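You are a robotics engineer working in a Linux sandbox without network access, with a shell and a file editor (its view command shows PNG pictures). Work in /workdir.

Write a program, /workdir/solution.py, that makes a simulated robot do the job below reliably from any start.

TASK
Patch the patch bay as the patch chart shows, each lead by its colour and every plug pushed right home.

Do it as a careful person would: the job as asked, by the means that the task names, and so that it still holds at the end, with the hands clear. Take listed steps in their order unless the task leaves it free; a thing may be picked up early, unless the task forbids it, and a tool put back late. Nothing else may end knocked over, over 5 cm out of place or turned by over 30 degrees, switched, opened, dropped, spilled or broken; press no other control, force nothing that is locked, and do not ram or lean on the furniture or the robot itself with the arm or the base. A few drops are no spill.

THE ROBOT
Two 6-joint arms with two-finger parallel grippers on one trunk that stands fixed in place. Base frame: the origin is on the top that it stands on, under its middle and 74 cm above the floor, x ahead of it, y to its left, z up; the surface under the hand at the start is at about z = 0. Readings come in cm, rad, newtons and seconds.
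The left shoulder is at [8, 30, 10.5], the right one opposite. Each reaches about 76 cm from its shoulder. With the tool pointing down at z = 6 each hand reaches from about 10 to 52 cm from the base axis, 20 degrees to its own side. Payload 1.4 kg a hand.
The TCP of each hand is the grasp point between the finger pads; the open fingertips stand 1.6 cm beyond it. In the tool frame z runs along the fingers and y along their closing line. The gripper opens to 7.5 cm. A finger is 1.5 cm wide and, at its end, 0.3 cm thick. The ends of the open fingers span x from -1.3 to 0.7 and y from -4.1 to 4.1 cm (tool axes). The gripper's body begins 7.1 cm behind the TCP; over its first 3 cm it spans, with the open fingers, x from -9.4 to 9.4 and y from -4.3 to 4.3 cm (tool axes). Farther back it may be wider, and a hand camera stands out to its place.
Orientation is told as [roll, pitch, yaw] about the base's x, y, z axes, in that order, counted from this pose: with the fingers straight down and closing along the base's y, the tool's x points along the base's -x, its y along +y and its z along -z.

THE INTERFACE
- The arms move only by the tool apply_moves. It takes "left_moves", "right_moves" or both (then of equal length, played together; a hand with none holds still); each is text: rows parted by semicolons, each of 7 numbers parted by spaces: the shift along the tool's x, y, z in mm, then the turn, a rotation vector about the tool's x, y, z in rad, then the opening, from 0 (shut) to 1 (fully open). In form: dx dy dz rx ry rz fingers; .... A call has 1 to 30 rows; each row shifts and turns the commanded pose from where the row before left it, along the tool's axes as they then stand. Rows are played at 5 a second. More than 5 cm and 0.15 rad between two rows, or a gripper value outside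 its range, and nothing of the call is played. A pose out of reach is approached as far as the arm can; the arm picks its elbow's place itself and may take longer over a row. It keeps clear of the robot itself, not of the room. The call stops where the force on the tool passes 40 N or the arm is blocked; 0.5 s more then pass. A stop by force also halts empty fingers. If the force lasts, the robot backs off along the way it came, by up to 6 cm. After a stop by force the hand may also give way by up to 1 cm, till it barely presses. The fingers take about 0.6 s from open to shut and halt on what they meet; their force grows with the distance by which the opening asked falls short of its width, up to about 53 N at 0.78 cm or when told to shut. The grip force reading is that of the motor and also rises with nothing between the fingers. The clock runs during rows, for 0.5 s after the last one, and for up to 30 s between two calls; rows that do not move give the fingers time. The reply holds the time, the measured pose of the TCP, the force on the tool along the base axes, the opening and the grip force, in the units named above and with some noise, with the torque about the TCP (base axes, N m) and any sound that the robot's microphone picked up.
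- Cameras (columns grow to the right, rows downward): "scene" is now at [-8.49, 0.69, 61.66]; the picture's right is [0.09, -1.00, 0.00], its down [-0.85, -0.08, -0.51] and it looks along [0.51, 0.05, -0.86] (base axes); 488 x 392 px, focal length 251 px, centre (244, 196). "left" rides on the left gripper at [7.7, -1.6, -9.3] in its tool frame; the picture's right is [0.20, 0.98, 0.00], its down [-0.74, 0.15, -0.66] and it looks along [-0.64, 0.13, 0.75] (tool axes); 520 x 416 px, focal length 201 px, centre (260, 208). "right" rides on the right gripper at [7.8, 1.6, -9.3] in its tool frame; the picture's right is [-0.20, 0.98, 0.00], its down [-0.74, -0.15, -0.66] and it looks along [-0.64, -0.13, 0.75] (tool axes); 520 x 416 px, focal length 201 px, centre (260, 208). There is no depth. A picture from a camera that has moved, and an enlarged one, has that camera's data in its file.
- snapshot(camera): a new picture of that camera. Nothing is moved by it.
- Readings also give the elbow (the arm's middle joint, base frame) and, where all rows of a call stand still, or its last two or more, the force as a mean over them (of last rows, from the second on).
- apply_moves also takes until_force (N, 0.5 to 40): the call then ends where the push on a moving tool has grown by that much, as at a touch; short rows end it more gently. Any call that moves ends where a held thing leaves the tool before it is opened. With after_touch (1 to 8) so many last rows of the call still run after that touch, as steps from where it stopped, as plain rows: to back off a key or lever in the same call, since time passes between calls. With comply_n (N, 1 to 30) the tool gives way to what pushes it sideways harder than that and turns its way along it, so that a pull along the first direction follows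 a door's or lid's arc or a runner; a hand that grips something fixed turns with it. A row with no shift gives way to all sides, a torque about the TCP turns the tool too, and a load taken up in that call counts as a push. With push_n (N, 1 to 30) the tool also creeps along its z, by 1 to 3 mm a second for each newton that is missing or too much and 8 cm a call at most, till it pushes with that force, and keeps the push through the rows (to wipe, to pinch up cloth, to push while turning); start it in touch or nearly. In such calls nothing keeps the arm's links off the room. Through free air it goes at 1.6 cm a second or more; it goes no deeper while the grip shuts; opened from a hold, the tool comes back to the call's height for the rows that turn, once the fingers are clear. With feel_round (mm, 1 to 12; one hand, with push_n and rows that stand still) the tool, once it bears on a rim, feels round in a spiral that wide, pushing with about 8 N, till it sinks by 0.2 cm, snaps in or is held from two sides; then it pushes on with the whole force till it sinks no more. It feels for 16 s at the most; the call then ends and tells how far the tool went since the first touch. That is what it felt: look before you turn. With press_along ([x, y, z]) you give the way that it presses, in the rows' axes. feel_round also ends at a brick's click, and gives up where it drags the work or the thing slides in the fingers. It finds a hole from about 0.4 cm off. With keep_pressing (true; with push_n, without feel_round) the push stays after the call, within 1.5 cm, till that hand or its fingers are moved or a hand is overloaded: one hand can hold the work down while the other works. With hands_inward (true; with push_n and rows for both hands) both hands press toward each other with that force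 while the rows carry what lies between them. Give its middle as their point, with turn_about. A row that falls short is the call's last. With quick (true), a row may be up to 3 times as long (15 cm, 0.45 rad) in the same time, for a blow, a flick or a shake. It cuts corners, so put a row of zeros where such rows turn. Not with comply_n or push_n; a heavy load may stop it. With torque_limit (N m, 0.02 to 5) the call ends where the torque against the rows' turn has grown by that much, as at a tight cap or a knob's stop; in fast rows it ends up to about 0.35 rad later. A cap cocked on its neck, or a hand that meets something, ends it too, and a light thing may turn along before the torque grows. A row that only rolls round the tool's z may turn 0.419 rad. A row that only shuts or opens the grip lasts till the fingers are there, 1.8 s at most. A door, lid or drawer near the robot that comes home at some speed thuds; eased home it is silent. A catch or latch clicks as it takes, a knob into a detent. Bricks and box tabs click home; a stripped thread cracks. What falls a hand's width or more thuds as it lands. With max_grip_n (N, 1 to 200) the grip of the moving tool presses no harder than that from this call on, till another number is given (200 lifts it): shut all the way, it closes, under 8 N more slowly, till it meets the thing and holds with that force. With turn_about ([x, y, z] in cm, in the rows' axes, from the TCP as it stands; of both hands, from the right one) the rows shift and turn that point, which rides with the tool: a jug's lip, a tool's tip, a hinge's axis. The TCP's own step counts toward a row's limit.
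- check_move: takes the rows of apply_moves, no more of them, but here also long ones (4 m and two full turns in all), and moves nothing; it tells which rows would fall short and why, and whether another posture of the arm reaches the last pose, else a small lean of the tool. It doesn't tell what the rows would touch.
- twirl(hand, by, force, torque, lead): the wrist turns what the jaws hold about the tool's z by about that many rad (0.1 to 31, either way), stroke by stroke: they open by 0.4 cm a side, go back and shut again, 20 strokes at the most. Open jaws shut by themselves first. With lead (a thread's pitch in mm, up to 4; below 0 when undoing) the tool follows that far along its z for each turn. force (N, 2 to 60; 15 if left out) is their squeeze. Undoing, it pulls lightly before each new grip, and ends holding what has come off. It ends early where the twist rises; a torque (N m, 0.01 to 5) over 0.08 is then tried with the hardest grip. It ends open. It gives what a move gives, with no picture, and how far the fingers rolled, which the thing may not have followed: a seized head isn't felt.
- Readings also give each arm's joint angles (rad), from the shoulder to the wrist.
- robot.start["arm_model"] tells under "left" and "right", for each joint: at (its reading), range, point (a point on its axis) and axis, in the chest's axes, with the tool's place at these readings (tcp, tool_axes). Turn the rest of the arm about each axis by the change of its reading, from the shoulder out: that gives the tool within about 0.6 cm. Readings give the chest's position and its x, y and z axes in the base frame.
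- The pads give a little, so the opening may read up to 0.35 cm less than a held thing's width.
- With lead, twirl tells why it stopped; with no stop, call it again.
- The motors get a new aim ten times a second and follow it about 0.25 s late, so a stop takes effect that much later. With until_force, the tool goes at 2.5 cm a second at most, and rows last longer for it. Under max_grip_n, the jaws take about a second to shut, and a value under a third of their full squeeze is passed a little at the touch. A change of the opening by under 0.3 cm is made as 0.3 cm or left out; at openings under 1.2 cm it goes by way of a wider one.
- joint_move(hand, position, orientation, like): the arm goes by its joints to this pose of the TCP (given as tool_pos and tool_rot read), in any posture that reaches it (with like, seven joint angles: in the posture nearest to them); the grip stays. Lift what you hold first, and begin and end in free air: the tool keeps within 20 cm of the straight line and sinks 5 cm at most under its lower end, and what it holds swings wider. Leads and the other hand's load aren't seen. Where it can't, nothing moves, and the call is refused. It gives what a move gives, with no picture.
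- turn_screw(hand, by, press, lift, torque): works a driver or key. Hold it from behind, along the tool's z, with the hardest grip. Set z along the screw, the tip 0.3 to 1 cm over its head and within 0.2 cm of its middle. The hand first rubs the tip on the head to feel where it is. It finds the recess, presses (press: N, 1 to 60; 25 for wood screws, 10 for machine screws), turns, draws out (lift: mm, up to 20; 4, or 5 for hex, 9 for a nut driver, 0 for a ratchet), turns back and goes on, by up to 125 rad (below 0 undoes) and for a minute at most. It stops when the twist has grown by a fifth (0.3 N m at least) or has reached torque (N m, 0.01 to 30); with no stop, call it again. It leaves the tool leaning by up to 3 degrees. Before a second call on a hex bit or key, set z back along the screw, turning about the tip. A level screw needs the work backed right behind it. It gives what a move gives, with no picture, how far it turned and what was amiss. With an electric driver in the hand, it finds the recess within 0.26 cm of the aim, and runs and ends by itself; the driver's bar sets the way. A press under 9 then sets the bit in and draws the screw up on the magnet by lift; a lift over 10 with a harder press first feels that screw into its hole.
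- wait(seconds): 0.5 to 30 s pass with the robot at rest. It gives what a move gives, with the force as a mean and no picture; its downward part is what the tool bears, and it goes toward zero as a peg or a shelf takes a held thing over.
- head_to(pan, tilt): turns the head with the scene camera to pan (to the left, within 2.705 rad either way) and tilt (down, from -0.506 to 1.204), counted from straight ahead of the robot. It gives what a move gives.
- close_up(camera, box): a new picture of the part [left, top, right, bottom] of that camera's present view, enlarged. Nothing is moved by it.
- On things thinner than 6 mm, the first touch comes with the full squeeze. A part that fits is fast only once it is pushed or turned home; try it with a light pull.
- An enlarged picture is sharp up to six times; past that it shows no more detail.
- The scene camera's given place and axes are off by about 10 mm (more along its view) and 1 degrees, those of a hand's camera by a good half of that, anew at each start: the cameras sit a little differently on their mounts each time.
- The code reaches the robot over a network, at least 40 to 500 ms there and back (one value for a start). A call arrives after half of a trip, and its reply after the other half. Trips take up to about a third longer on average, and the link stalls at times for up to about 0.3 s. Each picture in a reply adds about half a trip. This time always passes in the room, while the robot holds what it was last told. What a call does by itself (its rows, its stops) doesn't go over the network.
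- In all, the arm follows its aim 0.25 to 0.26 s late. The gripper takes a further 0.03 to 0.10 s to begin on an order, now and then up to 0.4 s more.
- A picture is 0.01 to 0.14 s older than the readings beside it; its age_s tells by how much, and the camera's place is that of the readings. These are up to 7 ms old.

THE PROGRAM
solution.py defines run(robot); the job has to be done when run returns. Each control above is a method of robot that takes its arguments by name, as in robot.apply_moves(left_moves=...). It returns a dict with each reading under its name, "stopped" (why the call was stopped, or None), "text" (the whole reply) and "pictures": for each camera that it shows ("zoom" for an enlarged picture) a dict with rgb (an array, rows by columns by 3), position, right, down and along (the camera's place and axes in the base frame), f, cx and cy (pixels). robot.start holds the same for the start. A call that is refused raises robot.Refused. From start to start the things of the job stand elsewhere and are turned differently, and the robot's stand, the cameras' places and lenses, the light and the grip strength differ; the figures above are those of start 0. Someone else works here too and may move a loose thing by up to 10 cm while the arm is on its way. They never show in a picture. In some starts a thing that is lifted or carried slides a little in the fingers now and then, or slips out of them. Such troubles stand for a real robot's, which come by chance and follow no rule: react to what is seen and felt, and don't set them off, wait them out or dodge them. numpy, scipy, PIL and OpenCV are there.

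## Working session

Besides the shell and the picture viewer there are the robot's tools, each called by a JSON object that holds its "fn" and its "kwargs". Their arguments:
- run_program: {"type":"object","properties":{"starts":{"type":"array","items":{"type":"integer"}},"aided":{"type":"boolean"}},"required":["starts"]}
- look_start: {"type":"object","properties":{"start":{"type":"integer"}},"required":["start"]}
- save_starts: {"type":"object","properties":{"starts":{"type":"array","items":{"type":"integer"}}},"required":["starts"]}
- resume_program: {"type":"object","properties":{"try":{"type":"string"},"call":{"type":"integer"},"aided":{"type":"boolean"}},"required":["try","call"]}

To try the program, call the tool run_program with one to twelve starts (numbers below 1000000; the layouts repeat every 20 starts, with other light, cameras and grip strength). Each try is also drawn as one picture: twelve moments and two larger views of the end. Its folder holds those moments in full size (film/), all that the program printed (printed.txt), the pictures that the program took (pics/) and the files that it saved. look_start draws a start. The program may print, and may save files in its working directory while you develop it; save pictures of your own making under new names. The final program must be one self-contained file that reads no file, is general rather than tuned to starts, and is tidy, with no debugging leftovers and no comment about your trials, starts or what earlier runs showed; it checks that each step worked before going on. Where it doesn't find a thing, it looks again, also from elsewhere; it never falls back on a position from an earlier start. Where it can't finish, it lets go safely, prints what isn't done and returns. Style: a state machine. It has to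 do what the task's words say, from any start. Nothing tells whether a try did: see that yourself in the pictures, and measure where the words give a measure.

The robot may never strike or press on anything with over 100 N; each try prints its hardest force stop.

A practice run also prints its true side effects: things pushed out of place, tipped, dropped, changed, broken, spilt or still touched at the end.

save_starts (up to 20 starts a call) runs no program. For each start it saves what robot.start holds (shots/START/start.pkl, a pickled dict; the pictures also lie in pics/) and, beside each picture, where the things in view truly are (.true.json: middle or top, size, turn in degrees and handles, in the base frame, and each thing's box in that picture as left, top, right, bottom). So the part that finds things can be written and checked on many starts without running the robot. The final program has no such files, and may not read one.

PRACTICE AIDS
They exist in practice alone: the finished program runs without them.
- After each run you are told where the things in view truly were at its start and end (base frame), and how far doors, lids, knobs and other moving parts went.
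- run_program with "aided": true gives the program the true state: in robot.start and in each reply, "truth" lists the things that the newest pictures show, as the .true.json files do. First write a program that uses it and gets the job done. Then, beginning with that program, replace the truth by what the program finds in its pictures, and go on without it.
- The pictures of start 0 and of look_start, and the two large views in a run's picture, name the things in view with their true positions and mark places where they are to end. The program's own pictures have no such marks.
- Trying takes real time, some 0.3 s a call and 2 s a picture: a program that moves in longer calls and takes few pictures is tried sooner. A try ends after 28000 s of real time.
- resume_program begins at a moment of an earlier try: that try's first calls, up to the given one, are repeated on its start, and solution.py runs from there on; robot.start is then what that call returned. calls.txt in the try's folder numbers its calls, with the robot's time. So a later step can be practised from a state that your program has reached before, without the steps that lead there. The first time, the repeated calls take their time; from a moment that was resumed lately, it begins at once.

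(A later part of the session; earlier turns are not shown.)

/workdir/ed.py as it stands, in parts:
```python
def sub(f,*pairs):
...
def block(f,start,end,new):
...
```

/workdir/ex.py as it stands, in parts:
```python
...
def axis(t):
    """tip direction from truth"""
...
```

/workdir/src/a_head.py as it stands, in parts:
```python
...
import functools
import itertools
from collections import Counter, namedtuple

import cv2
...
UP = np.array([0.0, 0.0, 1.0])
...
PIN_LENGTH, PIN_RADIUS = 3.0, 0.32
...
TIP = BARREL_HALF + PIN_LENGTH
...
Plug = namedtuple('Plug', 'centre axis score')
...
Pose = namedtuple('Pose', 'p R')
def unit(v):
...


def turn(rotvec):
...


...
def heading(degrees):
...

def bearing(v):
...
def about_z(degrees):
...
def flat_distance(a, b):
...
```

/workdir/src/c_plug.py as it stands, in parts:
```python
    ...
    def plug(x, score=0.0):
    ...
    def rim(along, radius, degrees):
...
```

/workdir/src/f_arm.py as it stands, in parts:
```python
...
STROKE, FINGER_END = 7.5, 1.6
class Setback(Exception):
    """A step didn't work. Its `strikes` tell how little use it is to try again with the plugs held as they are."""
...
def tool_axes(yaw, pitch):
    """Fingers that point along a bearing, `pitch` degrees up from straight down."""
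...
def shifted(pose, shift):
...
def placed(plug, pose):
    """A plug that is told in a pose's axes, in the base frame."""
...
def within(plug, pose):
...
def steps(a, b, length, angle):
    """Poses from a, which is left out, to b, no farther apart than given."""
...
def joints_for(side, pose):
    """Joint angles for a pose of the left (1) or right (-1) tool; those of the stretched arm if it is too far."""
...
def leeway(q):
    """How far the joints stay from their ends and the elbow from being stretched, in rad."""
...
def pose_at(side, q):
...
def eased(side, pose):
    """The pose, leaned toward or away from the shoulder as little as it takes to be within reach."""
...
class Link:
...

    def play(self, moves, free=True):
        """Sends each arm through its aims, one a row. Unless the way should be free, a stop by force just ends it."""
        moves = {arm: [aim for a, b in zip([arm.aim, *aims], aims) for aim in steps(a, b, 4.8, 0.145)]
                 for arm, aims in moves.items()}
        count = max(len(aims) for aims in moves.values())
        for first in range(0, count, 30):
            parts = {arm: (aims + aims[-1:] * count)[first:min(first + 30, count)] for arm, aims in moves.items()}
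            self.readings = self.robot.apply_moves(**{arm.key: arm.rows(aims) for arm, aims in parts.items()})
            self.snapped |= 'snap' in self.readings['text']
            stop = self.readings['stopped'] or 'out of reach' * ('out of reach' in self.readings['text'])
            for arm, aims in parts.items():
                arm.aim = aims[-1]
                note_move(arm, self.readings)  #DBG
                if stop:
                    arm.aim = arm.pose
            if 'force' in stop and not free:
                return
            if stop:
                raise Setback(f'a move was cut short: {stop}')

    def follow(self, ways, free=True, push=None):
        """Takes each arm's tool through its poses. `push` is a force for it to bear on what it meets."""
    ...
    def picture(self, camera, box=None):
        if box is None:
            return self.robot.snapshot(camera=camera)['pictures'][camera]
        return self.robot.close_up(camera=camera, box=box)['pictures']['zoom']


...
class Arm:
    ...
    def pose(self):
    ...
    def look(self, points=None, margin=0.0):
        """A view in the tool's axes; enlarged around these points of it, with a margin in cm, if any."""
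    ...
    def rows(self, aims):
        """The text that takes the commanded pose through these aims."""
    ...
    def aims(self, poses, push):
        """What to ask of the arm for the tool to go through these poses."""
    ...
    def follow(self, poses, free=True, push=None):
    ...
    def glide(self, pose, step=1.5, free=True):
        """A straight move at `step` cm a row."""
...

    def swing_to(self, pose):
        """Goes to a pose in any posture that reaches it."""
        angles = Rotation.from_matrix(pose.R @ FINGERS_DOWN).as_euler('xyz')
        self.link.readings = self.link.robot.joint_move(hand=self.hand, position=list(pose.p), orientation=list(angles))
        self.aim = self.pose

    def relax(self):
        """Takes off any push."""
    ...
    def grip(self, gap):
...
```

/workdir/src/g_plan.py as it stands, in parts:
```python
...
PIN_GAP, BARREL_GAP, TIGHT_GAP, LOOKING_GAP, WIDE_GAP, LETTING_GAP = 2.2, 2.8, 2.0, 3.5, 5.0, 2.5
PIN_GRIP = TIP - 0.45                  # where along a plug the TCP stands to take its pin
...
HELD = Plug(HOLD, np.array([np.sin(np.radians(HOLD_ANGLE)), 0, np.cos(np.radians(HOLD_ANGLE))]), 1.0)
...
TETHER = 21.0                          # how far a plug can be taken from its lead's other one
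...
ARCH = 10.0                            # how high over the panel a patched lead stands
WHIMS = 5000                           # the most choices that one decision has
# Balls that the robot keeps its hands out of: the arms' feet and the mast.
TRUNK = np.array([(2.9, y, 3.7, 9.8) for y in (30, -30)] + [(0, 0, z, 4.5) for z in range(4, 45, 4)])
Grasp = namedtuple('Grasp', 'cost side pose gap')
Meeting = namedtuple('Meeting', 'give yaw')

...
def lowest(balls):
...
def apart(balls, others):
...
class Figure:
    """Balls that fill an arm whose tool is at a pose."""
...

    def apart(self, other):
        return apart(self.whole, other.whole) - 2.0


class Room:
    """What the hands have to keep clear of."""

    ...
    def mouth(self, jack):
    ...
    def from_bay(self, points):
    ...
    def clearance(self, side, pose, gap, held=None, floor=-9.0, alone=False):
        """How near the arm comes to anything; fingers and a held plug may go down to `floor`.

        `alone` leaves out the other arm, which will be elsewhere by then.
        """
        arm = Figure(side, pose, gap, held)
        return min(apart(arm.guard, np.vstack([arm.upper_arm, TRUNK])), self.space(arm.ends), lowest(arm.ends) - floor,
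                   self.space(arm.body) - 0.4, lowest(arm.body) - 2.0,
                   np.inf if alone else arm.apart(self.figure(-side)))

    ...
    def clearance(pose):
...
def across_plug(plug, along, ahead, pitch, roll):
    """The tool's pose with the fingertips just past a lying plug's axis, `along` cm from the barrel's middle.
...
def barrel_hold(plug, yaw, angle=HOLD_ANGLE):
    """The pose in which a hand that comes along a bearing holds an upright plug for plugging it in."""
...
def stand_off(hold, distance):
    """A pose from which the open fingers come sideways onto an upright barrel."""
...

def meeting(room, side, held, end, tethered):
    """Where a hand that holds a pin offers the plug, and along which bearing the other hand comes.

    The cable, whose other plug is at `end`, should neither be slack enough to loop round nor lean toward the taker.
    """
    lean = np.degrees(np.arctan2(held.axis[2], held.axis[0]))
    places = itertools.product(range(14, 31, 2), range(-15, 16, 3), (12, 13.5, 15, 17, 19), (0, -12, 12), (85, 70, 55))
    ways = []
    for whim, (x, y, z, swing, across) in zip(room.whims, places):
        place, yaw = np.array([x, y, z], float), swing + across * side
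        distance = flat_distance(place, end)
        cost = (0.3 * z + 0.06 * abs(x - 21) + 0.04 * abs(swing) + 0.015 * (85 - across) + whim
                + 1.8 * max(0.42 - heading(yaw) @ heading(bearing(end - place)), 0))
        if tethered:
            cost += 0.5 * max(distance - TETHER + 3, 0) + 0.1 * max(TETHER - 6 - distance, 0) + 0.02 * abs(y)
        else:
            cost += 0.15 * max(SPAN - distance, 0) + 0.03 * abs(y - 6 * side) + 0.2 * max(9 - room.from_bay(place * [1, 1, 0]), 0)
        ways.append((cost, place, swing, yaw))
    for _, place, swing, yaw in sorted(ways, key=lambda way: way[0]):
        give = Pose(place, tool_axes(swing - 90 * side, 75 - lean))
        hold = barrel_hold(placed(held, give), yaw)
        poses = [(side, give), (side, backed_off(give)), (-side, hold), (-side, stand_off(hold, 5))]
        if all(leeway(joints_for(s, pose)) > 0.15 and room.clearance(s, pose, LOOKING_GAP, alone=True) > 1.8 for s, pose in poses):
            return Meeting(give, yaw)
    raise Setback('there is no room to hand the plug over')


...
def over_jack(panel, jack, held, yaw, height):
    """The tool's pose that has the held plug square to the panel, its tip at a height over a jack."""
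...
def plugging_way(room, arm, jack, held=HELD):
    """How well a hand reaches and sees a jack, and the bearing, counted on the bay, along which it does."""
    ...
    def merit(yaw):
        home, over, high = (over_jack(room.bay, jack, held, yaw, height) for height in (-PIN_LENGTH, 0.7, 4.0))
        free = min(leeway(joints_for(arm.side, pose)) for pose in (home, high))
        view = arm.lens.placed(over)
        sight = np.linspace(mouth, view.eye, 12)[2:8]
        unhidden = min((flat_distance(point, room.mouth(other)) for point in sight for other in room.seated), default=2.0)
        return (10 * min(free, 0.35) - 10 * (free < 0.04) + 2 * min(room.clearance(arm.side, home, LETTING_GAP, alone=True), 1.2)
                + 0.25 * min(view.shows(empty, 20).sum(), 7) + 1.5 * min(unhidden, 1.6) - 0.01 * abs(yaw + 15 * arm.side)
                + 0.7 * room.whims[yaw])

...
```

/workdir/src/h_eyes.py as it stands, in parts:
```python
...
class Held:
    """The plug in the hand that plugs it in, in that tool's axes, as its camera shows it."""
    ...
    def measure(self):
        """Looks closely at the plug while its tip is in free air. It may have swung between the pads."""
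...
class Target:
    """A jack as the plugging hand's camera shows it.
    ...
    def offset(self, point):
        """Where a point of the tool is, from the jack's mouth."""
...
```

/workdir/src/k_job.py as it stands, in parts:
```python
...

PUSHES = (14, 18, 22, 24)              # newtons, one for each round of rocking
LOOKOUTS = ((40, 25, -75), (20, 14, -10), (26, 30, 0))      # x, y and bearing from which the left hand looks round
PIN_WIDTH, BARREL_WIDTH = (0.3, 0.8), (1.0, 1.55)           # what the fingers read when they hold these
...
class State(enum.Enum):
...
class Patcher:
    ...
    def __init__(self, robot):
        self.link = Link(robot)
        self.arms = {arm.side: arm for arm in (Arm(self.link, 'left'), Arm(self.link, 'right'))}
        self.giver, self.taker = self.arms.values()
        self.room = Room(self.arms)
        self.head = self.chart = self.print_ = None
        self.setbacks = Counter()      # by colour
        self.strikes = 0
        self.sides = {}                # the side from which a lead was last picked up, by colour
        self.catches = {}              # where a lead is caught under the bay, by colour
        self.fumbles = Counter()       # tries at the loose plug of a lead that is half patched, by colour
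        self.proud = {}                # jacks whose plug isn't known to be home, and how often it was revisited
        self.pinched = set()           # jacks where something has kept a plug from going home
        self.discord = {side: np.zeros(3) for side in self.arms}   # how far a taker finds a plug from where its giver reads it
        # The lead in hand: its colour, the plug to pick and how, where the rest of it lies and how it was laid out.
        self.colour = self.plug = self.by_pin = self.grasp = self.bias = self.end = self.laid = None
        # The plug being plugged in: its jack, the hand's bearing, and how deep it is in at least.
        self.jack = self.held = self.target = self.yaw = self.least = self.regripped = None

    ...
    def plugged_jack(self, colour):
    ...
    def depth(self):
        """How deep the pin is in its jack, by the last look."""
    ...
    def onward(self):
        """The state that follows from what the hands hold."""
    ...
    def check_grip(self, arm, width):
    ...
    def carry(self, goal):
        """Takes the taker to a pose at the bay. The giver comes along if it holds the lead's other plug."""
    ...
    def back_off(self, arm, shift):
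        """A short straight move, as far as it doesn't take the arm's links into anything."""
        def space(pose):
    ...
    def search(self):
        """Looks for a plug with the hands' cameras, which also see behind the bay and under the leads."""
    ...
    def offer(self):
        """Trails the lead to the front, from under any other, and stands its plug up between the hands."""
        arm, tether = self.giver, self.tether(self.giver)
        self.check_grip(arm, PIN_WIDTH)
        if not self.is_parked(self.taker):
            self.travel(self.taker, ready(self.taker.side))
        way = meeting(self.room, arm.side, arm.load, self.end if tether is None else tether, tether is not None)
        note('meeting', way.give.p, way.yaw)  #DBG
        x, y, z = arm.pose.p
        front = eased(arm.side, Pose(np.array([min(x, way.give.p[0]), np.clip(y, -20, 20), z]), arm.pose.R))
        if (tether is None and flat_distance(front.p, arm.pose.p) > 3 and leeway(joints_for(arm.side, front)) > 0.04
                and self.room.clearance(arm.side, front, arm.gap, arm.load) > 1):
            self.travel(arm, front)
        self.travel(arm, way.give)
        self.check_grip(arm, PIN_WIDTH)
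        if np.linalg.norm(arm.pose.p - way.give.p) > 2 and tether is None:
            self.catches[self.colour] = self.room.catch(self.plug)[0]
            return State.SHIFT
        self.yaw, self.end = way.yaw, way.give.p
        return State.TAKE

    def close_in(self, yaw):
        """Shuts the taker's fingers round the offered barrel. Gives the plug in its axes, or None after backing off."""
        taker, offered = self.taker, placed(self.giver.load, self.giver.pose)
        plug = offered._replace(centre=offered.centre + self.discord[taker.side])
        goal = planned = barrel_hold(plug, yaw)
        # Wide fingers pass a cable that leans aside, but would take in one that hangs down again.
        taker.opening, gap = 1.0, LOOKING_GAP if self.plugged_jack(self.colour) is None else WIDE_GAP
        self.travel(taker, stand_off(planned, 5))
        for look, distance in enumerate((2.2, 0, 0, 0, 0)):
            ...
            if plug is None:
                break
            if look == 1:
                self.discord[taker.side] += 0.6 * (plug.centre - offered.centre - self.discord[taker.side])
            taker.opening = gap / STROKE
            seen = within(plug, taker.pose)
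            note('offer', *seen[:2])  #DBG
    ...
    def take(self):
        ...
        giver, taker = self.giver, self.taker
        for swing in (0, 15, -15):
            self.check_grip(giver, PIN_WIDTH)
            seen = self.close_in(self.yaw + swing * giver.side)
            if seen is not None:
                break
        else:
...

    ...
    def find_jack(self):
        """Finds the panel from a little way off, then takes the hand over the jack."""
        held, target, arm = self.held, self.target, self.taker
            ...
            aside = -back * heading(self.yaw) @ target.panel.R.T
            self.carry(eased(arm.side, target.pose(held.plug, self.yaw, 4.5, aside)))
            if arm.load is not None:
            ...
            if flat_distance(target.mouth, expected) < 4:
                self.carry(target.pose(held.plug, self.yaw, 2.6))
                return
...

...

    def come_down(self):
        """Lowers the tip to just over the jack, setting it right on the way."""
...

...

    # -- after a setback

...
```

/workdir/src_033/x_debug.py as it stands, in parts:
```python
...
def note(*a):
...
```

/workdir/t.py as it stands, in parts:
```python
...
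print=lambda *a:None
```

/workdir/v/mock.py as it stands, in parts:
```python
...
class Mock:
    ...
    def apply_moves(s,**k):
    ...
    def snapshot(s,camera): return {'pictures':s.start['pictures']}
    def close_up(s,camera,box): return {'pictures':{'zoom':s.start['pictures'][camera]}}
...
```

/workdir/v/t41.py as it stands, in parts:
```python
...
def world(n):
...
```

View /workdir/v/a.png

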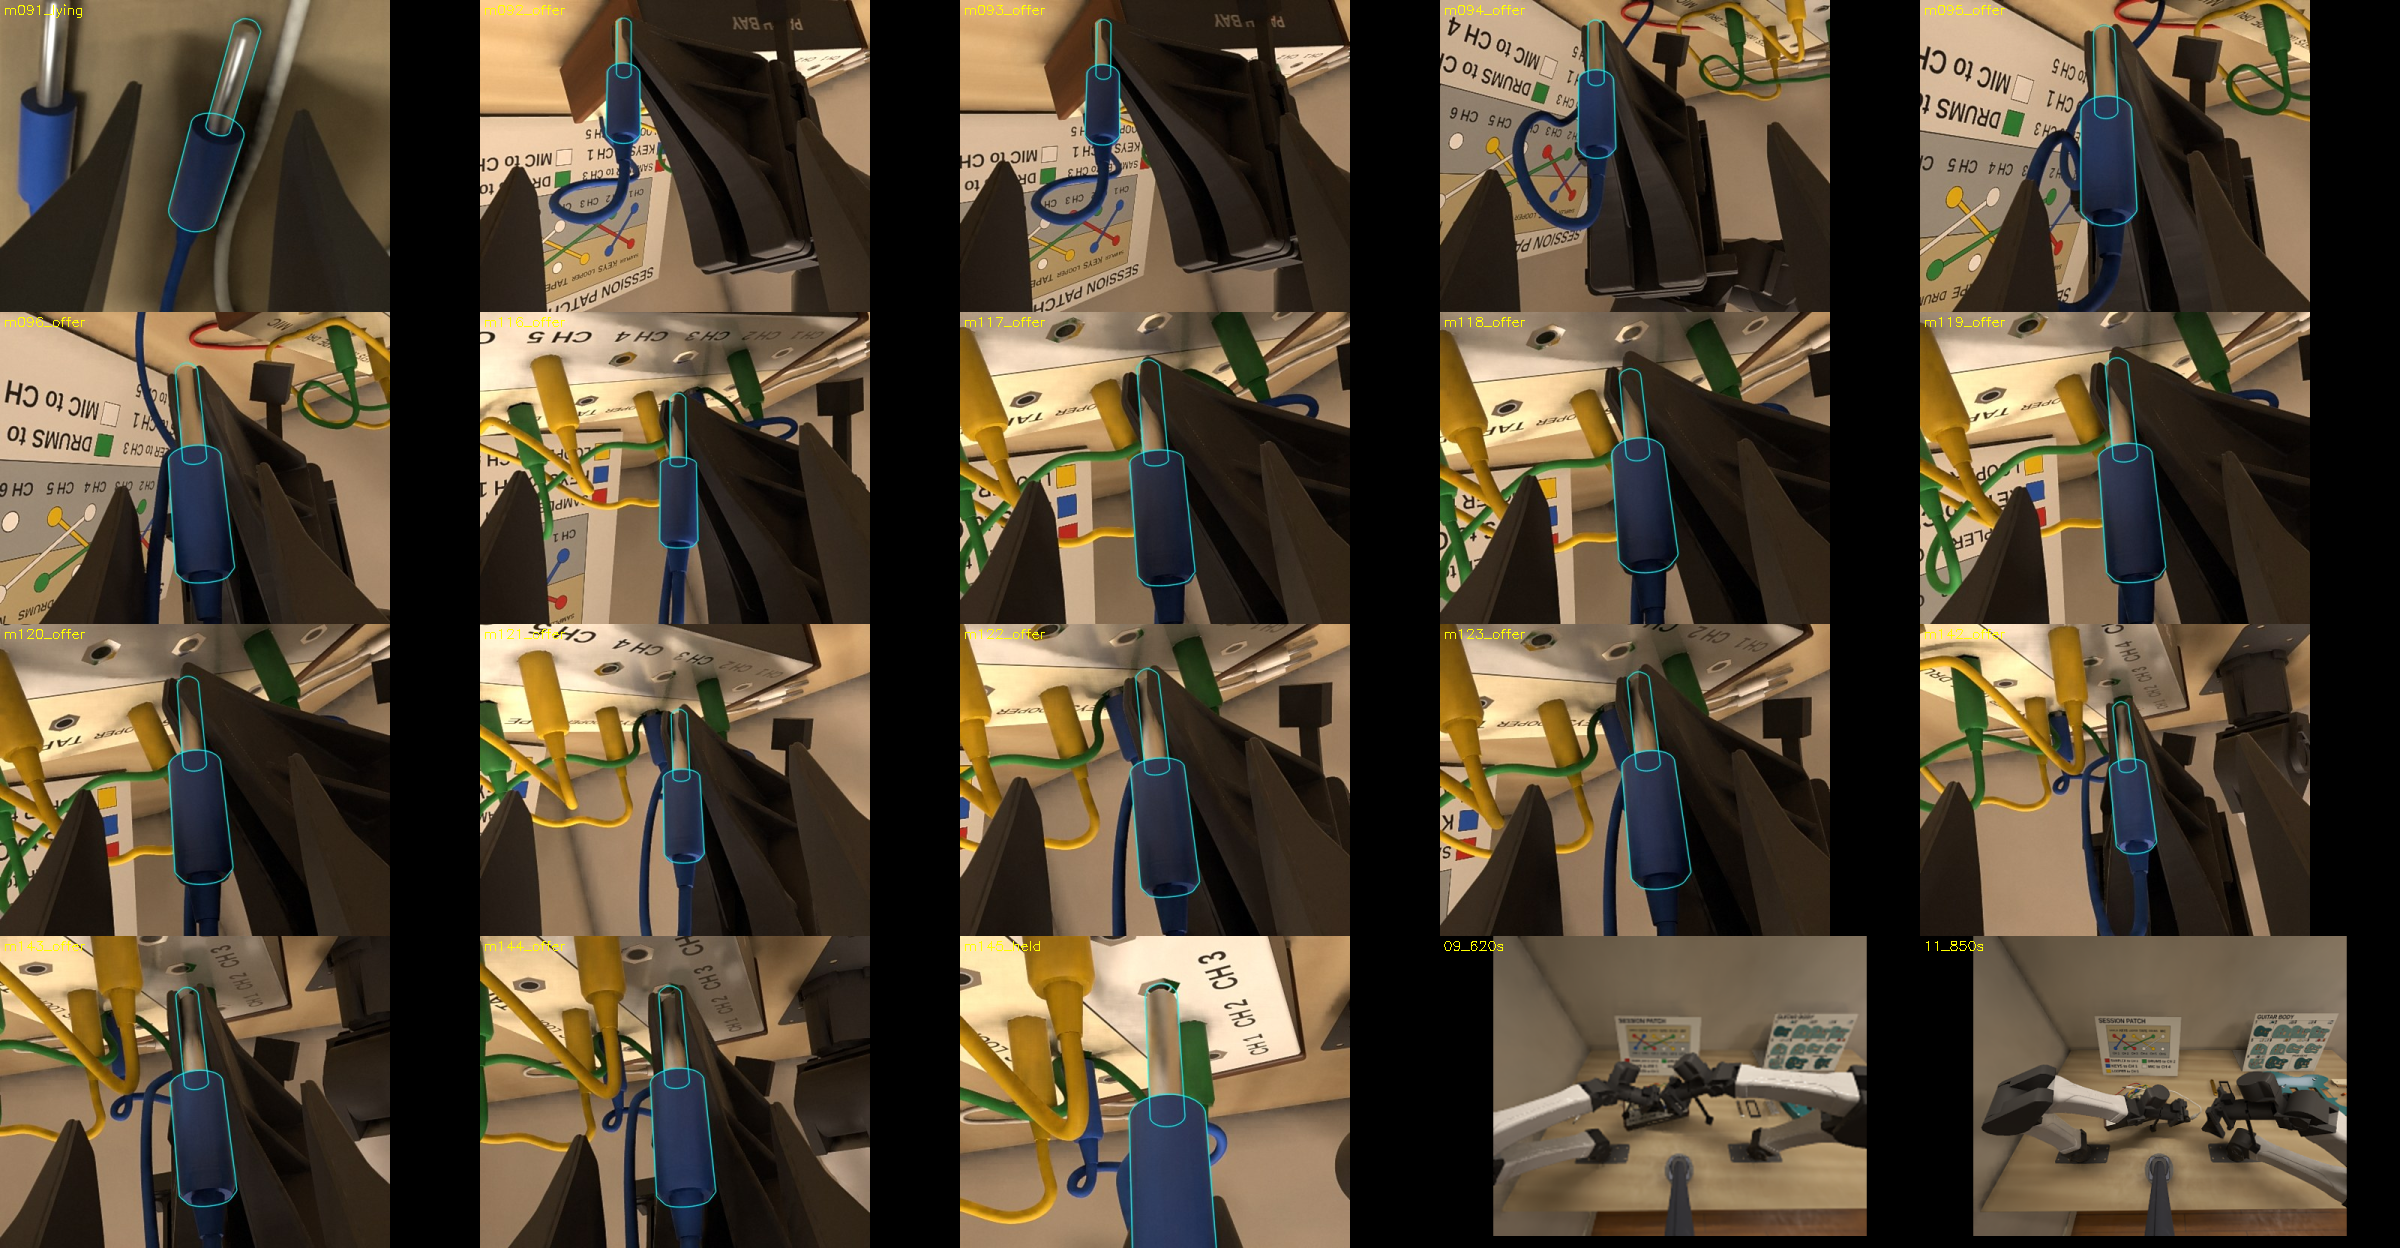

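```bash
cd /workdir && sed -n 764,788p runs/039_start86/log.txt | cut -c1-170; cat > v/t42.py <<'E'
exec(open('/workdir/v/t41.py').read().split("if __name__")[0])
held=Plug(np.array([-PIN_GRIP,0,0.9]),np.array([1.,0,0]),1)
for lean in (0,-12):
  held=within(Plug(np.array([0,0,.7]),heading(0),1),across_plug(Plug(np.array([0,0,.7]),heading(0),1),PIN_GRIP,1,lean,0))
  ln=np.degrees(np.arctan2(held.axis[2], held.axis[0]))
  give=Pose(np.array([20,0,13.]),tool_axes(-90,75-ln))
  for across in (100,85,70,55,40):
    hold=barrel_hold(placed(held,give),across)
    print(lean,across,[round(apart(Figure(-1,hold,g).ends,Figure(1,give,0.5).ends),2) for g in (5,4.2,3.5,2.8,2.2)], round(apart(Figure(-1,hold,3).body,Figure(1,give,0.5).whole),1))
J=world(6)
for p in ([12.16,-17.65,14.72],[12.86,-17.53,15.2]):
    pl=placed(held,Pose(np.array([14,-12,12.]),tool_axes(-90,75-ln))); h=barrel_hold(pl,55)
    print(J.room.clearance(-1,Pose(np.array(p),h.R),3.5,alone=True), J.room.clearance(-1,stand_off(h,5),3.5,alone=True),J.room.clearance(-1,h,3.5,alone=True))
E
python3 v/t42.py; grep -h "^meeting" runs/03[89]*/log.txt | awk '{print $NF}' | sort | uniq -c; grep -h -A6 "= TAKE" runs/03[689]*/log.txt | grep "^sight" | sed 's/.*) \[\([^]]*\)\].*/\1/' | head -0; for d in runs/03[89]*; do echo $d; grep -h -A2 "= TAKE" $d/log.txt | grep -E "^sight" | sed 's/^sight ([^)]*) \[\([^]]*\)\].*/\1;/' | tr -d '\n' | tr -s ' ' | cut -c1-260; echo; done
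```

```text
===== OFFER blue (0 1) 656.90
meeting [20.   3.  13.5] 97
  mv 658.4 l [19.96  2.94 13.11] lag [-0.01  0.06 -0.28] F [1 2 2] gap 0.49
===== TAKE blue (0 1) 658.40
  mv 663.8 r [23.07 -4.01 14.19] lag [-0.37  0.36 -0.54] F [ 0 -2  1] gap 7.45
sight (0.90 0.53 0.89 0.55) [-0.41 -0.15 -0.16] [-0.07  0.39 -0.92] (65 76 88 91 86 62 62 57 54)
  pic 142 offer
offer [-3.7   0.6   4.05] [0.38 0.01 0.93]
  mv 665.8 r [22.19 -1.2  14.56] lag [-0.13  0.03 -0.99] F [ 1 -1  2] gap 4.98
sight (0.84 0.84 0.58 0.84) [ 0.01  0.21 -0.  ] [-0.07  0.36 -0.93] (53 64 71 78 78 76 67 63 57)
  pic 143 offer
offer [-1.43 -0.    2.48] [0.45 0.   0.9 ]
  mv 667.9 r [22.04  1.38 14.83] lag [ 0.06  0.19 -0.25] F [-1 -4 -1] gap 4.98
sight (0.89 0.89 0.89 0.89) [-0.01  0.1   0.02] [-0.08  0.32 -0.94] (55 60 76 85 83 73 55 47 41)
  pic 144 offer
offer [0.4  0.17 0.81] [0.47 0.02 0.88]
  mv 669.9 r [22.59  1.31 15.05] lag [-0.49  0.26 -0.47] F [ 0 -1  0] gap 1.29
  mv 671.0 l [19.6   2.67 13.05] lag [ 0.33  0.36 -0.26] F [-4 -2  1] gap 2.39
  mv 672.6 l [18.46  9.22 15.59] lag [-0.11  0.06  0.4 ] F [-1 -2 -2] gap 2.47
  mv 677.8 l [25.93 29.77 32.02] lag [-0.06  0.22 -0.  ] F [0 0 4] gap 2.47
follow 0.88 [0.67 0.06 0.2 ] MOVED
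  pic 145 held
held [1.09 0.01 0.97] [26.99  2.24] tip [3.18 0.19 5.07] 0.87 (68 76 82 79 66 53 50 45)
===== AIM blue (0 1) 677.80
SETBACK AIM the right hand doesn't reach the jack
0 100 [np.float64(1.59), np.float64(1.36), np.float64(1.2), np.float64(1.11), np.float64(1.07)] 7.4
0 85 [np.float64(1.79), np.float64(1.54), np.float64(1.36), np.float64(1.23), np.float64(1.17)] 7.6
0 70 [np.float64(1.2), np.float64(1.01), np.float64(0.91), np.float64(0.88), np.float64(0.92)] 7.1
0 55 [np.float64(0.71), np.float64(0.6), np.float64(0.6), np.float64(0.69), np.float64(0.83)] 6.7
0 40 [np.float64(0.27), np.float64(0.4), np.float64(0.5), np.float64(0.69), np.float64(0.89)] 6.3
-12 100 [np.float64(1.16), np.float64(0.84), np.float64(0.59), np.float64(0.41), np.float64(0.32)] 4.9
-12 85 [np.float64(1.33), np.float64(1.0), np.float64(0.75), np.float64(0.54), np.float64(0.42)] 5.1
-12 70 [np.float64(0.7), np.float64(0.52), np.float64(0.3), np.float64(0.17), np.float64(0.16)] 4.7
-12 55 [np.float64(-0.04), np.float64(-0.07), np.float64(0.01), np.float64(0.0), np.float64(0.12)] 4.3
-12 40 [np.float64(-0.49), np.float64(-0.28), np.float64(-0.18), np.float64(-0.06), np.float64(0.15)] 3.8
0.5846269586382311 3.0852792678614884 3.206153177359334
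0.6716330392059584 3.0852792678614884 3.206153177359334
      2 -55
     21 -85
      3 -97
      2 43
      6 55
      3 58
      8 70
      6 73
     23 85
      1 97
runs/038_start64
 1.13 -0.09 -2.91; 1.81 0.34 -2.96;-2.54 0.96 2.37;-2.16 0.76 2.3 ;-2.49 2.44 2.78;-2.18 0.36 2.79;-2.35 0.42 2.54;-2.07 -0.06 2.45;-0.55 -4.38 -0.92;-2.65 1.17 2.75;

runs/038_start70
 0.48 0.13 -0.56; 0.26 0.08 -0.69;-0.54 0.2 0.55;-0.08 0.91 -0.24; 0.42 -0.13 -0.85; 0.27 0.27 -0.94;-0.46 0.34 0.42;-0.32 0.55 -0.19;

runs/038_start72
-0.08 0.62 0.04;-0.58 -0.01 -0.05;-0.01 -0.63 -0.37;-0.51 -0.21 -0.26; 0.06 0.23 -0.43;-0.69 0.14 -0.62;-0.02 -0.92 -0.21;-0.39 -0.2 -0.6 ;-0.59 0.01 -0.81; 0. 0.14 -0.6 ;

runs/038_start75
 0.29 -1.11 -2.3 ;-0.57 0.86 1. ;-0.8 0.23 0.22;-0.9 0.7 1.43;-0.97 0.3 -0.26; 0.85 0.34 -1.56;

runs/039_start81
-0.22 -1.84 -1.39; 0.4 -0.3 0.45; 0.22 1.12 -0.13; 0.09 0.39 -0.51;-0.03 0.22 -0.16;-0.17 0.05 0.11;-0.31 -0.47 0.63; 0.37 -0.22 -0.62;-0.06 0.17 0.03; 0.35 -0.11 -0.1 ;

runs/039_start84
-2.64 0.38 2.69;-0.58 -0.02 0.76; 2.29 0.93 -3.53;-0.87 0.24 -0.33;-0.26 -0.78 0.57;0.1 0.1 0.18;-0.39 -0.46 0.07;0.34 0.41 0.11;-1.06 0.58 -0.48; 1.43 -0.21 -0.33;

runs/039_start85
-1.89 -0.19 1.31;0.02 0.28 0.35;-0.13 -0.63 0.43; 0.75 0.4 -0.34; 0.78 1.33 -1.75;-0.57 -0.19 0.43;-0.42 -0.51 0.43;-0.16 0.96 0.4 ; 0.56 0.29 -1.29;-0.98 -1.03 -0.31;

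runs/039_start86
-1.07 -1.53 2.05;-0.81 -0.66 1.1 ;-0.36 -0.11 1.01; 0.57 -0.55 -0.26; 2.17 0.69 -4.34; 2.21 0.55 -4.25; 1.38 0.08 -3.09; 0.48 0.41 -0.03;-0.25 -0.05 -0.04;-0.41 -0.15 -0.16;
```

```bash
cd /workdir && cat > v/t43.py <<'E'
exec(open('/workdir/v/t41.py').read().split("if __name__")[0])
J=world(6); room=J.room; room.bay=Pose(np.array([24.5,10.5,5.8]),about_z(15))
room.seated={(0,2):'y',(1,4):'y',(1,1):'g',(0,4):'g',(0,1):'b'}
for side in (-1,1):
  arm=J.arms[side]
  for held in (HELD,Plug(np.array([1.09,0,.97]),unit([np.sin(.47),.04,np.cos(.47)]),1)):
    print(side,plugging_way(room,arm,(1,0),held))
    for yaw in range(-100,101,20):
        home=over_jack(room.bay,(1,0),held,yaw,-3); q=joints_for(side,home);aim=pose_at(side,q+arm.give(q,-24*UP)); f=Figure(side,aim,1.3)
        print('  ',yaw,round(leeway(q),2),round(leeway(joints_for(side,over_jack(room.bay,(1,0),held,yaw,4))),2),round(room.clearance(side,home,2.5,alone=True),1),round(apart(f.guard,np.vstack([f.upper_arm,TRUNK])),1),q)
E
python3 v/t43.py
```

```text
-1 (np.float64(6.769344433273429), 45)
   -100 -0.8 -0.8 0.6 -3.3 [1.33 1.22 0.24 2.18 1.73 2.86]
   -80 -0.58 -0.69 0.6 -4.2 [1.36 1.21 0.24 2.12 1.88 2.56]
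   -60 -0.48 -0.59 0.6 -4.7 [1.38 1.2  0.24 2.02 2.   2.23]
   -40 -0.34 -0.45 0.2 -6.2 [1.39 1.17 0.24 1.87 2.08 1.87]
   -20 -0.3 -0.3 0.6 -4.8 [1.4  1.15 0.24 1.7  2.09 1.47]
   0 0.18 -0.3 0.6 2.8 [1.39 0.89 0.72 1.28 2.04 1.07]
   20 0.47 -0.07 0.6 3.9 [1.37 0.74 1.01 0.99 1.92 0.69]
   40 0.61 0.22 0.6 4.1 [1.34 0.66 1.15 0.83 1.76 0.33]
   60 0.66 0.29 0.6 5.1 [ 1.3   0.64  1.2   0.78  1.57 -0.  ]
   80 0.61 0.22 0.6 5.1 [ 1.27  0.66  1.15  0.84  1.38 -0.34]
   100 0.47 -0.09 0.6 4.9 [ 1.24  0.74  1.01  1.    1.22 -0.69]
-1 (np.float64(-6.767517502089823), -5)
   -100 -0.69 -0.72 1.1 -1.8 [1.32 1.2  0.24 2.15 1.72 2.75]
   -80 -0.56 -0.66 1.1 -2.4 [1.34 1.19 0.24 2.09 1.86 2.44]
   -60 -0.46 -0.56 0.7 -2.8 [1.35 1.18 0.24 1.99 1.96 2.1 ]
   -40 -0.32 -0.43 0.9 -4.8 [1.36 1.16 0.24 1.86 2.03 1.74]
   -20 -0.3 -0.3 1.1 -3.0 [1.37 1.14 0.24 1.7  2.04 1.35]
   0 -0.3 -0.3 1.1 1.3 [1.36 1.12 0.24 1.55 1.99 0.97]
   20 0.23 -0.3 1.1 3.3 [1.35 0.85 0.77 1.16 1.88 0.6 ]
   40 0.4 -0.3 1.1 3.6 [1.34 0.77 0.94 1.   1.74 0.25]
   60 0.45 -0.18 1.1 3.8 [ 1.31  0.73  1.    0.94  1.57 -0.08]
   80 0.43 -0.3 1.1 3.7 [ 1.29  0.75  0.97  0.98  1.41 -0.42]
   100 0.31 -0.3 1.1 3.6 [ 1.27  0.81  0.85  1.12  1.26 -0.77]
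1 (np.float64(0.37532810863298366), 20)
   -100 0.5 0.24 0.4 -0.0 [ 0.42 -0.6   2.43  1.04  1.12 -1.  ]
   -80 0.57 0.35 -1.7 -2.7 [ 0.5  -0.71  2.49  0.93  1.27 -0.57]
   -60 0.54 0.41 -3.8 -5.2 [ 0.61 -0.77  2.51  0.88  1.49 -0.15]
   -40 0.54 0.4 -5.4 -1.7 [ 0.74 -0.76  2.51  0.89  1.72  0.27]
   -20 0.58 0.33 -5.4 -0.9 [ 0.85 -0.68  2.47  0.96  1.92  0.69]
   0 0.46 0.19 -4.0 0.4 [ 0.92 -0.56  2.41  1.08  2.05  1.13]
   20 0.32 0.04 -1.5 1.8 [ 0.94 -0.42  2.33  1.22  2.09  1.55]
   40 0.13 -0.1 0.6 3.2 [ 0.92 -0.3   2.26  1.36  2.07  1.93]
   60 -0.2 -0.21 0.6 4.1 [ 0.89 -0.19  2.19  1.47  1.99  2.26]
   80 -0.5 -0.5 0.6 4.7 [ 0.83 -0.11  2.14  1.55  1.88  2.55]
   100 -0.76 -0.76 0.6 5.2 [ 0.76 -0.07  2.1   1.6   1.75  2.81]
1 (np.float64(1.5892141900266927), -55)
   -100 0.49 0.23 0.1 1.3 [ 0.49 -0.54  2.37  1.04  1.18 -0.85]
   -80 0.58 0.33 -1.2 -2.6 [ 0.53 -0.62  2.42  0.95  1.31 -0.46]
   -60 0.61 0.38 -2.5 -3.6 [ 0.6  -0.67  2.44  0.91  1.49 -0.08]
   -40 0.61 0.37 -3.5 -0.5 [ 0.68 -0.68  2.44  0.92  1.68  0.3 ]
   -20 0.56 0.31 -3.8 -0.1 [ 0.75 -0.64  2.42  0.98  1.85  0.7 ]
   0 0.45 0.19 -3.1 0.6 [ 0.81 -0.56  2.38  1.09  1.98  1.11]
   20 0.32 0.05 -1.6 1.5 [ 0.84 -0.46  2.32  1.22  2.04  1.52]
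   40 0.14 -0.09 0.2 2.4 [ 0.85 -0.36  2.26  1.36  2.03  1.92]
   60 -0.22 -0.22 1.1 2.9 [ 0.83 -0.27  2.21  1.47  1.96  2.28]
   80 -0.54 -0.54 1.1 3.3 [ 0.8  -0.2   2.16  1.55  1.86  2.6 ]
   100 -0.83 -0.83 1.1 3.7 [ 0.75 -0.15  2.13  1.6   1.74  2.89]
```

```bash
cd /workdir && cat ed.py && cat > /tmp/e1.py <<'E'
from ed import *
sub('a_head.py',"import itertools\n","import itertools\nimport re\n")
sub('f_arm.py','''        """Sends each arm through its aims, one a row. Unless the way should be free, a stop by force just ends it."""
''','''        """Sends each arm through its aims, one a row. Unless the way should be free, it just ends where the arm can't go on."""
''','''            self.readings = self.robot.apply_moves(**{arm.key: arm.rows(aims) for arm, aims in parts.items()})
            self.snapped |= 'snap' in self.readings['text']
            stop = self.readings['stopped'] or 'out of reach' * ('out of reach' in self.readings['text'])
''','''            self.readings = self.listen(self.robot.apply_moves(**{arm.key: arm.rows(aims) for arm, aims in parts.items()}))
            short = re.search(r'out of reach\\D*(\\d+)', self.readings['text'])
            stop = self.readings['stopped'] or ('out of reach' if short else '')
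''','''                    arm.aim = arm.pose
            if 'force' in stop and not free:
''','''                    arm.aim = aims[:int(short[1])][-1] if short and not free else arm.pose
            if not free and (short or 'force' in stop):
''','''            return self.robot.snapshot(camera=camera)['pictures'][camera]
        return self.robot.close_up(camera=camera, box=box)['pictures']['zoom']
''','''            return self.listen(self.robot.snapshot(camera=camera))['pictures'][camera]
        return self.listen(self.robot.close_up(camera=camera, box=box))['pictures']['zoom']
''','''    def play(self, moves, free=True):''','''    def listen(self, reply):
        self.snapped |= 'snap' in re.findall(r'\\w+', reply['text'])
        return reply

    def play(self, moves, free=True):''','''    def swing_to(self, pose):''','''    def settle(self, pose):
        """A short move that is repeated till the tool is there."""
        for _ in range(4):
            self.glide(pose, 0.7)
            if np.linalg.norm(self.pose.p - pose.p) < 0.4:
                return

    def swing_to(self, pose):''')

sub('g_plan.py',"Meeting = namedtuple('Meeting', 'give yaw')","Meeting = namedtuple('Meeting', 'give yaws')",
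'''    def apart(self, other):
        return apart(self.whole, other.whole) - 2.0
''','''    def apart(self, other):
        return apart(self.whole, other.whole) - 2.0

    def from_trunk(self):
        return apart(self.guard, np.vstack([self.upper_arm, TRUNK]))
''','''        return min(apart(arm.guard, np.vstack([arm.upper_arm, TRUNK])), self.space(arm.ends), lowest(arm.ends) - floor,
                   self.space(arm.body) - 0.4, lowest(arm.body) - 2.0,
''','''        return min(arm.from_trunk(), self.space(arm.ends), lowest(arm.ends) - floor,
                   self.space(arm.body) - 0.4, lowest(arm.body) - 2.0,
''','''def meeting(room, side, held, end, tethered):
    """Where a hand that holds a pin offers the plug, and along which bearing the other hand comes.

    The cable, whose other plug is at `end`, should neither be slack enough to loop round nor lean toward the taker.
''','''def meeting(room, side, held, end, tethered, discord):
    """Where a hand that holds a pin offers the plug, and along which bearings the other hand tries to take it.

    The cable, whose other plug is at `end`, should neither be slack enough to loop round nor lean toward the taker.
    By the taker's readings the plug will be off by `discord`.
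''',"cost = (0.3 * z + 0.06 * abs(x - 21) + 0.04 * abs(swing) + 0.015 * (85 - across) + whim",
"cost = (0.3 * z + 0.06 * abs(x - 21) + 0.04 * abs(swing) + 0.02 * (85 - across) + whim",
'''        distance = flat_distance(place, end)
''','''        distance, from_bay = flat_distance(place, end), room.from_bay(place * [1, 1, 0])
''','''0.1 * max(TETHER - 6 - distance, 0) + 0.02 * abs(y)''','''0.1 * max(TETHER - 6 - distance, 0) + 0.02 * abs(y) + 0.12 * max(4 - from_bay, 0)''',
'''0.2 * max(9 - room.from_bay(place * [1, 1, 0]), 0)
        ways.append((cost, place, swing, yaw))
    for _, place, swing, yaw in sorted(ways, key=lambda way: way[0]):''','''0.2 * max(9 - from_bay, 0)
        ways.append((cost, place, swing, yaw + side * np.array([0, 15, 30 if across < 80 else -15])))
    for _, place, swing, yaws in sorted(ways, key=lambda way: way[0]):''',
"hold = barrel_hold(placed(held, give), yaw)","hold = shifted(barrel_hold(placed(held, give), yaws[0]), discord)",
"return Meeting(give, yaw)","return Meeting(give, yaws)",
'''        free = min(leeway(joints_for(arm.side, pose)) for pose in (home, high))
''','''        frees, q = np.array([leeway(joints_for(arm.side, pose)) for pose in (home, over, high)]), joints_for(arm.side, home)
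        pushing = Figure(arm.side, pose_at(arm.side, q + arm.give(q, -PUSHES[-1] * UP)), 1.3)
''','''        return (10 * min(free, 0.35) - 10 * (free < 0.04) + 2 * min(room.clearance(arm.side, home, LETTING_GAP, alone=True), 1.2)
''','''        return (10 * min(frees.min(), 0.35) + 3 * min(frees[0], 0.5) - 8 * np.sum(frees < 0.04) + min(pushing.from_trunk(), 1.5)
                + 2 * min(room.clearance(arm.side, home, LETTING_GAP, alone=True), 1.2)
''',"WHIMS = 5000 ","PUSHES = (14, 18, 22, 24)              # newtons, one for each round of rocking a plug in\nWHIMS = 5000 ")

sub('k_job.py',"PUSHES = (14, 18, 22, 24)              # newtons, one for each round of rocking\n",
"OVER_ARCHES = 7.0                      # the height over the panel from which a tip comes down between the patched leads\n",
"self.pinched = set()           # jacks where something has kept a plug from going home",
"self.pinched = Counter()       # by jack, how often something has kept a plug from going home",
"self.discord = {side: np.zeros(3) for side in self.arms}   # how far a taker finds a plug from where its giver reads it",
"self.discord = np.zeros(3)     # how far the left hand finds a plug from where the right one reads it",
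"self.colour = self.plug = self.by_pin = self.grasp = self.bias = self.end = self.laid = None",
"self.colour = self.plug = self.by_pin = self.grasp = self.bias = self.end = self.laid = self.meeting = None",
'''        way = meeting(self.room, arm.side, arm.load, self.end if tether is None else tether, tether is not None)
        note('meeting', way.give.p, way.yaw)  #DBG''','''        end = self.end if tether is None else tether
        way = meeting(self.room, arm.side, arm.load, end, tether is not None, -arm.side * self.discord)
        note('meeting', way.give.p, way.yaws[0])  #DBG''',
"self.yaw, self.end = way.yaw, way.give.p","self.meeting, self.end = way, way.give.p",
'''    def close_in(self, yaw):''','''    def close_in(self, yaw, gap):''',
"offered.centre + self.discord[taker.side])\n        goal","offered.centre + taker.side * self.discord)\n        goal",
'''        # Wide fingers pass a cable that leans aside, but would take in one that hangs down again.
        taker.opening, gap = 1.0, LOOKING_GAP if self.plugged_jack(self.colour) is None else WIDE_GAP
''','''        taker.opening = 1.0
''','''            if look == 1:
                self.discord[taker.side] += 0.6 * (plug.centre - offered.centre - self.discord[taker.side])
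''','''            if look < 2:
                self.discord += 0.6 * (taker.side * (plug.centre - offered.centre) - self.discord)
''','''        for swing in (0, 15, -15):
            self.check_grip(giver, PIN_WIDTH)
            seen = self.close_in(self.yaw + swing * giver.side)
''','''        # Wide fingers pass a cable that leans aside, but take in one that hangs down again, and may meet the giver's.
        wide = LOOKING_GAP if self.plugged_jack(self.colour) is None else WIDE_GAP
        for yaw, gap in zip(self.meeting.yaws, (wide, BARREL_GAP, LOOKING_GAP)):
            self.check_grip(giver, PIN_WIDTH)
            seen = self.close_in(yaw, gap)
''','''"""Finds the panel from a little way off, then takes the hand over the jack."""''',
'''"""Finds the panel from a little way off, then takes the hand high over the jack."""''',
"self.carry(eased(arm.side, target.pose(held.plug, self.yaw, 4.5, aside)))","self.carry(eased(arm.side, target.pose(held.plug, self.yaw, OVER_ARCHES, aside)))",
"self.carry(target.pose(held.plug, self.yaw, 2.6))","self.carry(eased(arm.side, target.pose(held.plug, self.yaw, OVER_ARCHES)))")

block('k_job.py','    def come_down(self):','    # -- after a setback','''    def come_down(self, aside=0.0):
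        """Lowers the tip to just over the jack, or a place beside it, setting it right on the way.

        It comes straight down: a cable that the pin pushed along would end up under the barrel's rim.
        """
        held, target, arm = self.held, self.target, self.taker

        def lower(*heights):
            poses = [arm.pose] + [eased(arm.side, target.pose(held.plug, self.yaw, height, aside)) for height in heights]
            arm.follow([pose for a, b in zip(poses, poses[1:]) for pose in steps(a, b, 0.9, 0.05)])

        for _ in range(6):
            if not target.look(held):
                self.find_jack()
                continue
            off = target.offset(held.tip) - aside
            if off[2] > 4.5 or not held.views:
                lower(max(off[2] - 0.6, 2.2), 2.2)
                held.measure()
            elif np.linalg.norm(off[:2]) < 0.22 + 0.2 * np.linalg.norm(aside) and off[2] < 1.1:
                return
            else:
                lower(1.4, 1.0, 0.7)

    def brush(self, quarter):
        """Draws the pin across the jack, between its neighbours, to push any cable off it."""
        side = 2.5 * heading(bearing(self.target.panel.R[:, 0]) + 90 * quarter - 45)
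        self.come_down(side)
        way = [(0.3, 1), *((0.15, share) for share in np.linspace(1, -1, 10)), (0.6, -0.8), (0.7, -0.4), (0.7, -0.1), (0.7, 0)]
        self.taker.follow([self.target.pose(self.held.plug, self.yaw, height, share * side) for height, share in way], free=False)

    def enter(self):
        """Sets the tip into the jack's mouth. After a miss it aims the other way."""
        held, target, arm = self.held, self.target, self.taker
        self.link.snapped, self.least, self.regripped, aside = False, 0.0, False, np.zeros(3)
        for attempt in range(6):
            if attempt in (2, 5) or attempt == 0 and self.pinched[self.jack]:
                self.brush(self.pinched[self.jack] + attempt)
            self.come_down()
            arm.follow([target.pose(held.plug, self.yaw, height, aside) for height in (0.45, 0.3, 0, -0.3, -0.7, -1.1)], free=False)
            target.look(held)
            if self.depth() > 0.5 and np.linalg.norm(target.offset(held.root)[:2]) < 0.8:
                self.room.seated[self.jack], self.proud[self.jack], arm.load = self.colour, 0, None
                return State.PRESS
            aside = (aside - 0.6 * target.offset(held.tip)) * [1, 1, 0] + 0.04 * attempt * heading(137 * attempt)
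            aside *= 0.33 / max(np.linalg.norm(aside), 0.33)
            self.back_off(arm, 2.5 * UP)
            held.measure()
        raise Setback(f"the {self.colour} plug doesn't find its jack", 3)

    def press(self):
        """Rocks the plug about the jack's mouth under a growing push till it is heard to snap home."""
        held, target, arm = self.held, self.target, self.taker
        tip = held.tip
        for push in PUSHES[:None if self.regripped else -1]:
            upright = target.pose(held.plug, self.yaw, -min(self.depth() + 1.2, PIN_LENGTH + 0.2))
            rocks = [np.radians(4) * heading(45 * k) for k in range(9)]
            path = [Pose(target.mouth + turn(w) @ (upright.p - target.mouth), turn(w) @ upright.R)
                    for w in (np.zeros(3), *rocks, np.zeros(3))]
            arm.follow(path, free=False, push=-push * UP)
            target.look(held)
            # The hand has sunk as far as the plug, but for what the plug may have slid in the fingers.
            self.least = max(self.least, -target.offset(tip)[2] - 0.9)
            note('press', push, 'snap' * self.link.snapped, round(self.least, 2), round(self.depth(), 2))  #DBG
            if self.link.snapped:
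                return State.RELEASE
            if push > PUSHES[0] and self.depth() < 1.4:
                return State.PULL
            if arm.gap < BARREL_WIDTH[0] or (held.tip - tip) @ held.plug.axis < -0.7:
                break
        return State.PULL if self.regripped else State.REGRIP

    def regrip(self):
        """Lets go of a plug that has stalled in its jack, which also frees a cable that the fingers held down."""
        self.taker.relax()
        self.taker.grip(LETTING_GAP)
        self.target.look(self.held)
        return self.grip_standing(np.clip(self.depth(), 0.8, PIN_LENGTH))

    def grip_standing(self, depth):
        """Takes hold of the plug that stands so deep in the jack. Gives the next state."""
        held, target, arm = self.held, self.target, self.taker
        self.regripped = True
        for miss in range(3):
            if miss:
                arm.grip(LOOKING_GAP)
                target.look()
            arm.settle(target.pose(HELD, self.yaw, 0.2 - depth - 0.3 * miss))
            arm.grip(0)
            if BARREL_WIDTH[0] < arm.gap < BARREL_WIDTH[1]:
                break
        if arm.gap < PIN_WIDTH[1]:
            self.unseat()
        self.check_grip(arm, BARREL_WIDTH)
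        held.plug, held.views = within(Plug(target.mouth + (TIP - depth) * UP, -UP, 1.0), target.hand), []
        target.look(held)
        return State.PRESS if self.jack in self.proud else State.PULL

    def unseat(self):
        del self.room.seated[self.jack]
        self.proud.pop(self.jack, None)

    def pull(self):
        """Draws the plug out of its jack: it doesn't go home, or its lead has to be laid anew."""
        held, target, arm = self.held, self.target, self.taker
        stuck = self.jack in self.proud
        self.proud.setdefault(self.jack, 0)
        arm.relax()
        for height in (3.0, 6.0):
            arm.glide(eased(arm.side, target.pose(held.plug, self.yaw, height)), 0.7, free=False)
            arm.relax()
            self.check_grip(arm, BARREL_WIDTH)
            if target.offset(held.tip)[2] > 0.3:
                break
        else:
            raise Setback(f"the {self.colour} plug doesn't come out")
        self.unseat()
        arm.load = held.plug
        if stuck:
            self.pinched[self.jack] += 1
            raise Setback(f"the {self.colour} plug doesn't go home")
        return self.onward()

    def release(self):
        """Lets go of the plug that is home."""
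        arm = self.taker
        del self.proud[self.jack]
        self.strikes = 0
        arm.relax()
        arm.grip(LETTING_GAP)
        self.target.look(self.held); note('released', round(self.target.depth(self.held.plug), 2))  #DBG
        self.back_off(arm, arm.pose.R @ [0, 0, -3.0] + 4 * UP)
        return self.onward()

    def revisit(self):
        """Comes down with open fingers round a plug that stands in its jack."""
        arm = self.taker
        arm.opening, self.link.snapped, self.least = LOOKING_GAP / STROKE, False, 2.0
        if self.jack in self.proud:
            self.proud[self.jack] += 1
        self.held, self.target = Held(arm, self.colour, HELD), Target(arm, self.room, self.print_, self.jack)
        self.find_jack()
        for height in (1.5, -1.0):
            if not self.target.look():
                raise Setback("the hand's camera has lost the panel")
            arm.glide(self.target.pose(HELD, self.yaw, height), 0.8)
        return self.grip_standing(2.8)

''')
E
PYTHONPATH=. python3 /tmp/e1.py && grep -n "looks_home\|\.seen" src/*.py
```

```text
def sub(f,*pairs):
    p='/workdir/src/'+f; s=open(p).read()
    for a,b in zip(pairs[::2],pairs[1::2]):
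        assert s.count(a)==1,(f,s.count(a),a[:70])
        s=s.replace(a,b)
    open(p,'w').write(s)
def block(f,start,end,new):
    p='/workdir/src/'+f; s=open(p).read(); assert s.count(start)==1,(f,start,s.count(start))
    i=s.index(start); j=len(s) if end is None else s.index(end,i+1)
    open(p,'w').write(s[:i]+new+s[j:])
src/h_eyes.py:201:        self.seen = False      # whether the last look showed it
src/h_eyes.py:219:        self.seen = fit.score > 0.4
src/h_eyes.py:220:        if not self.seen:
src/h_eyes.py:235:        if not self.seen:
```

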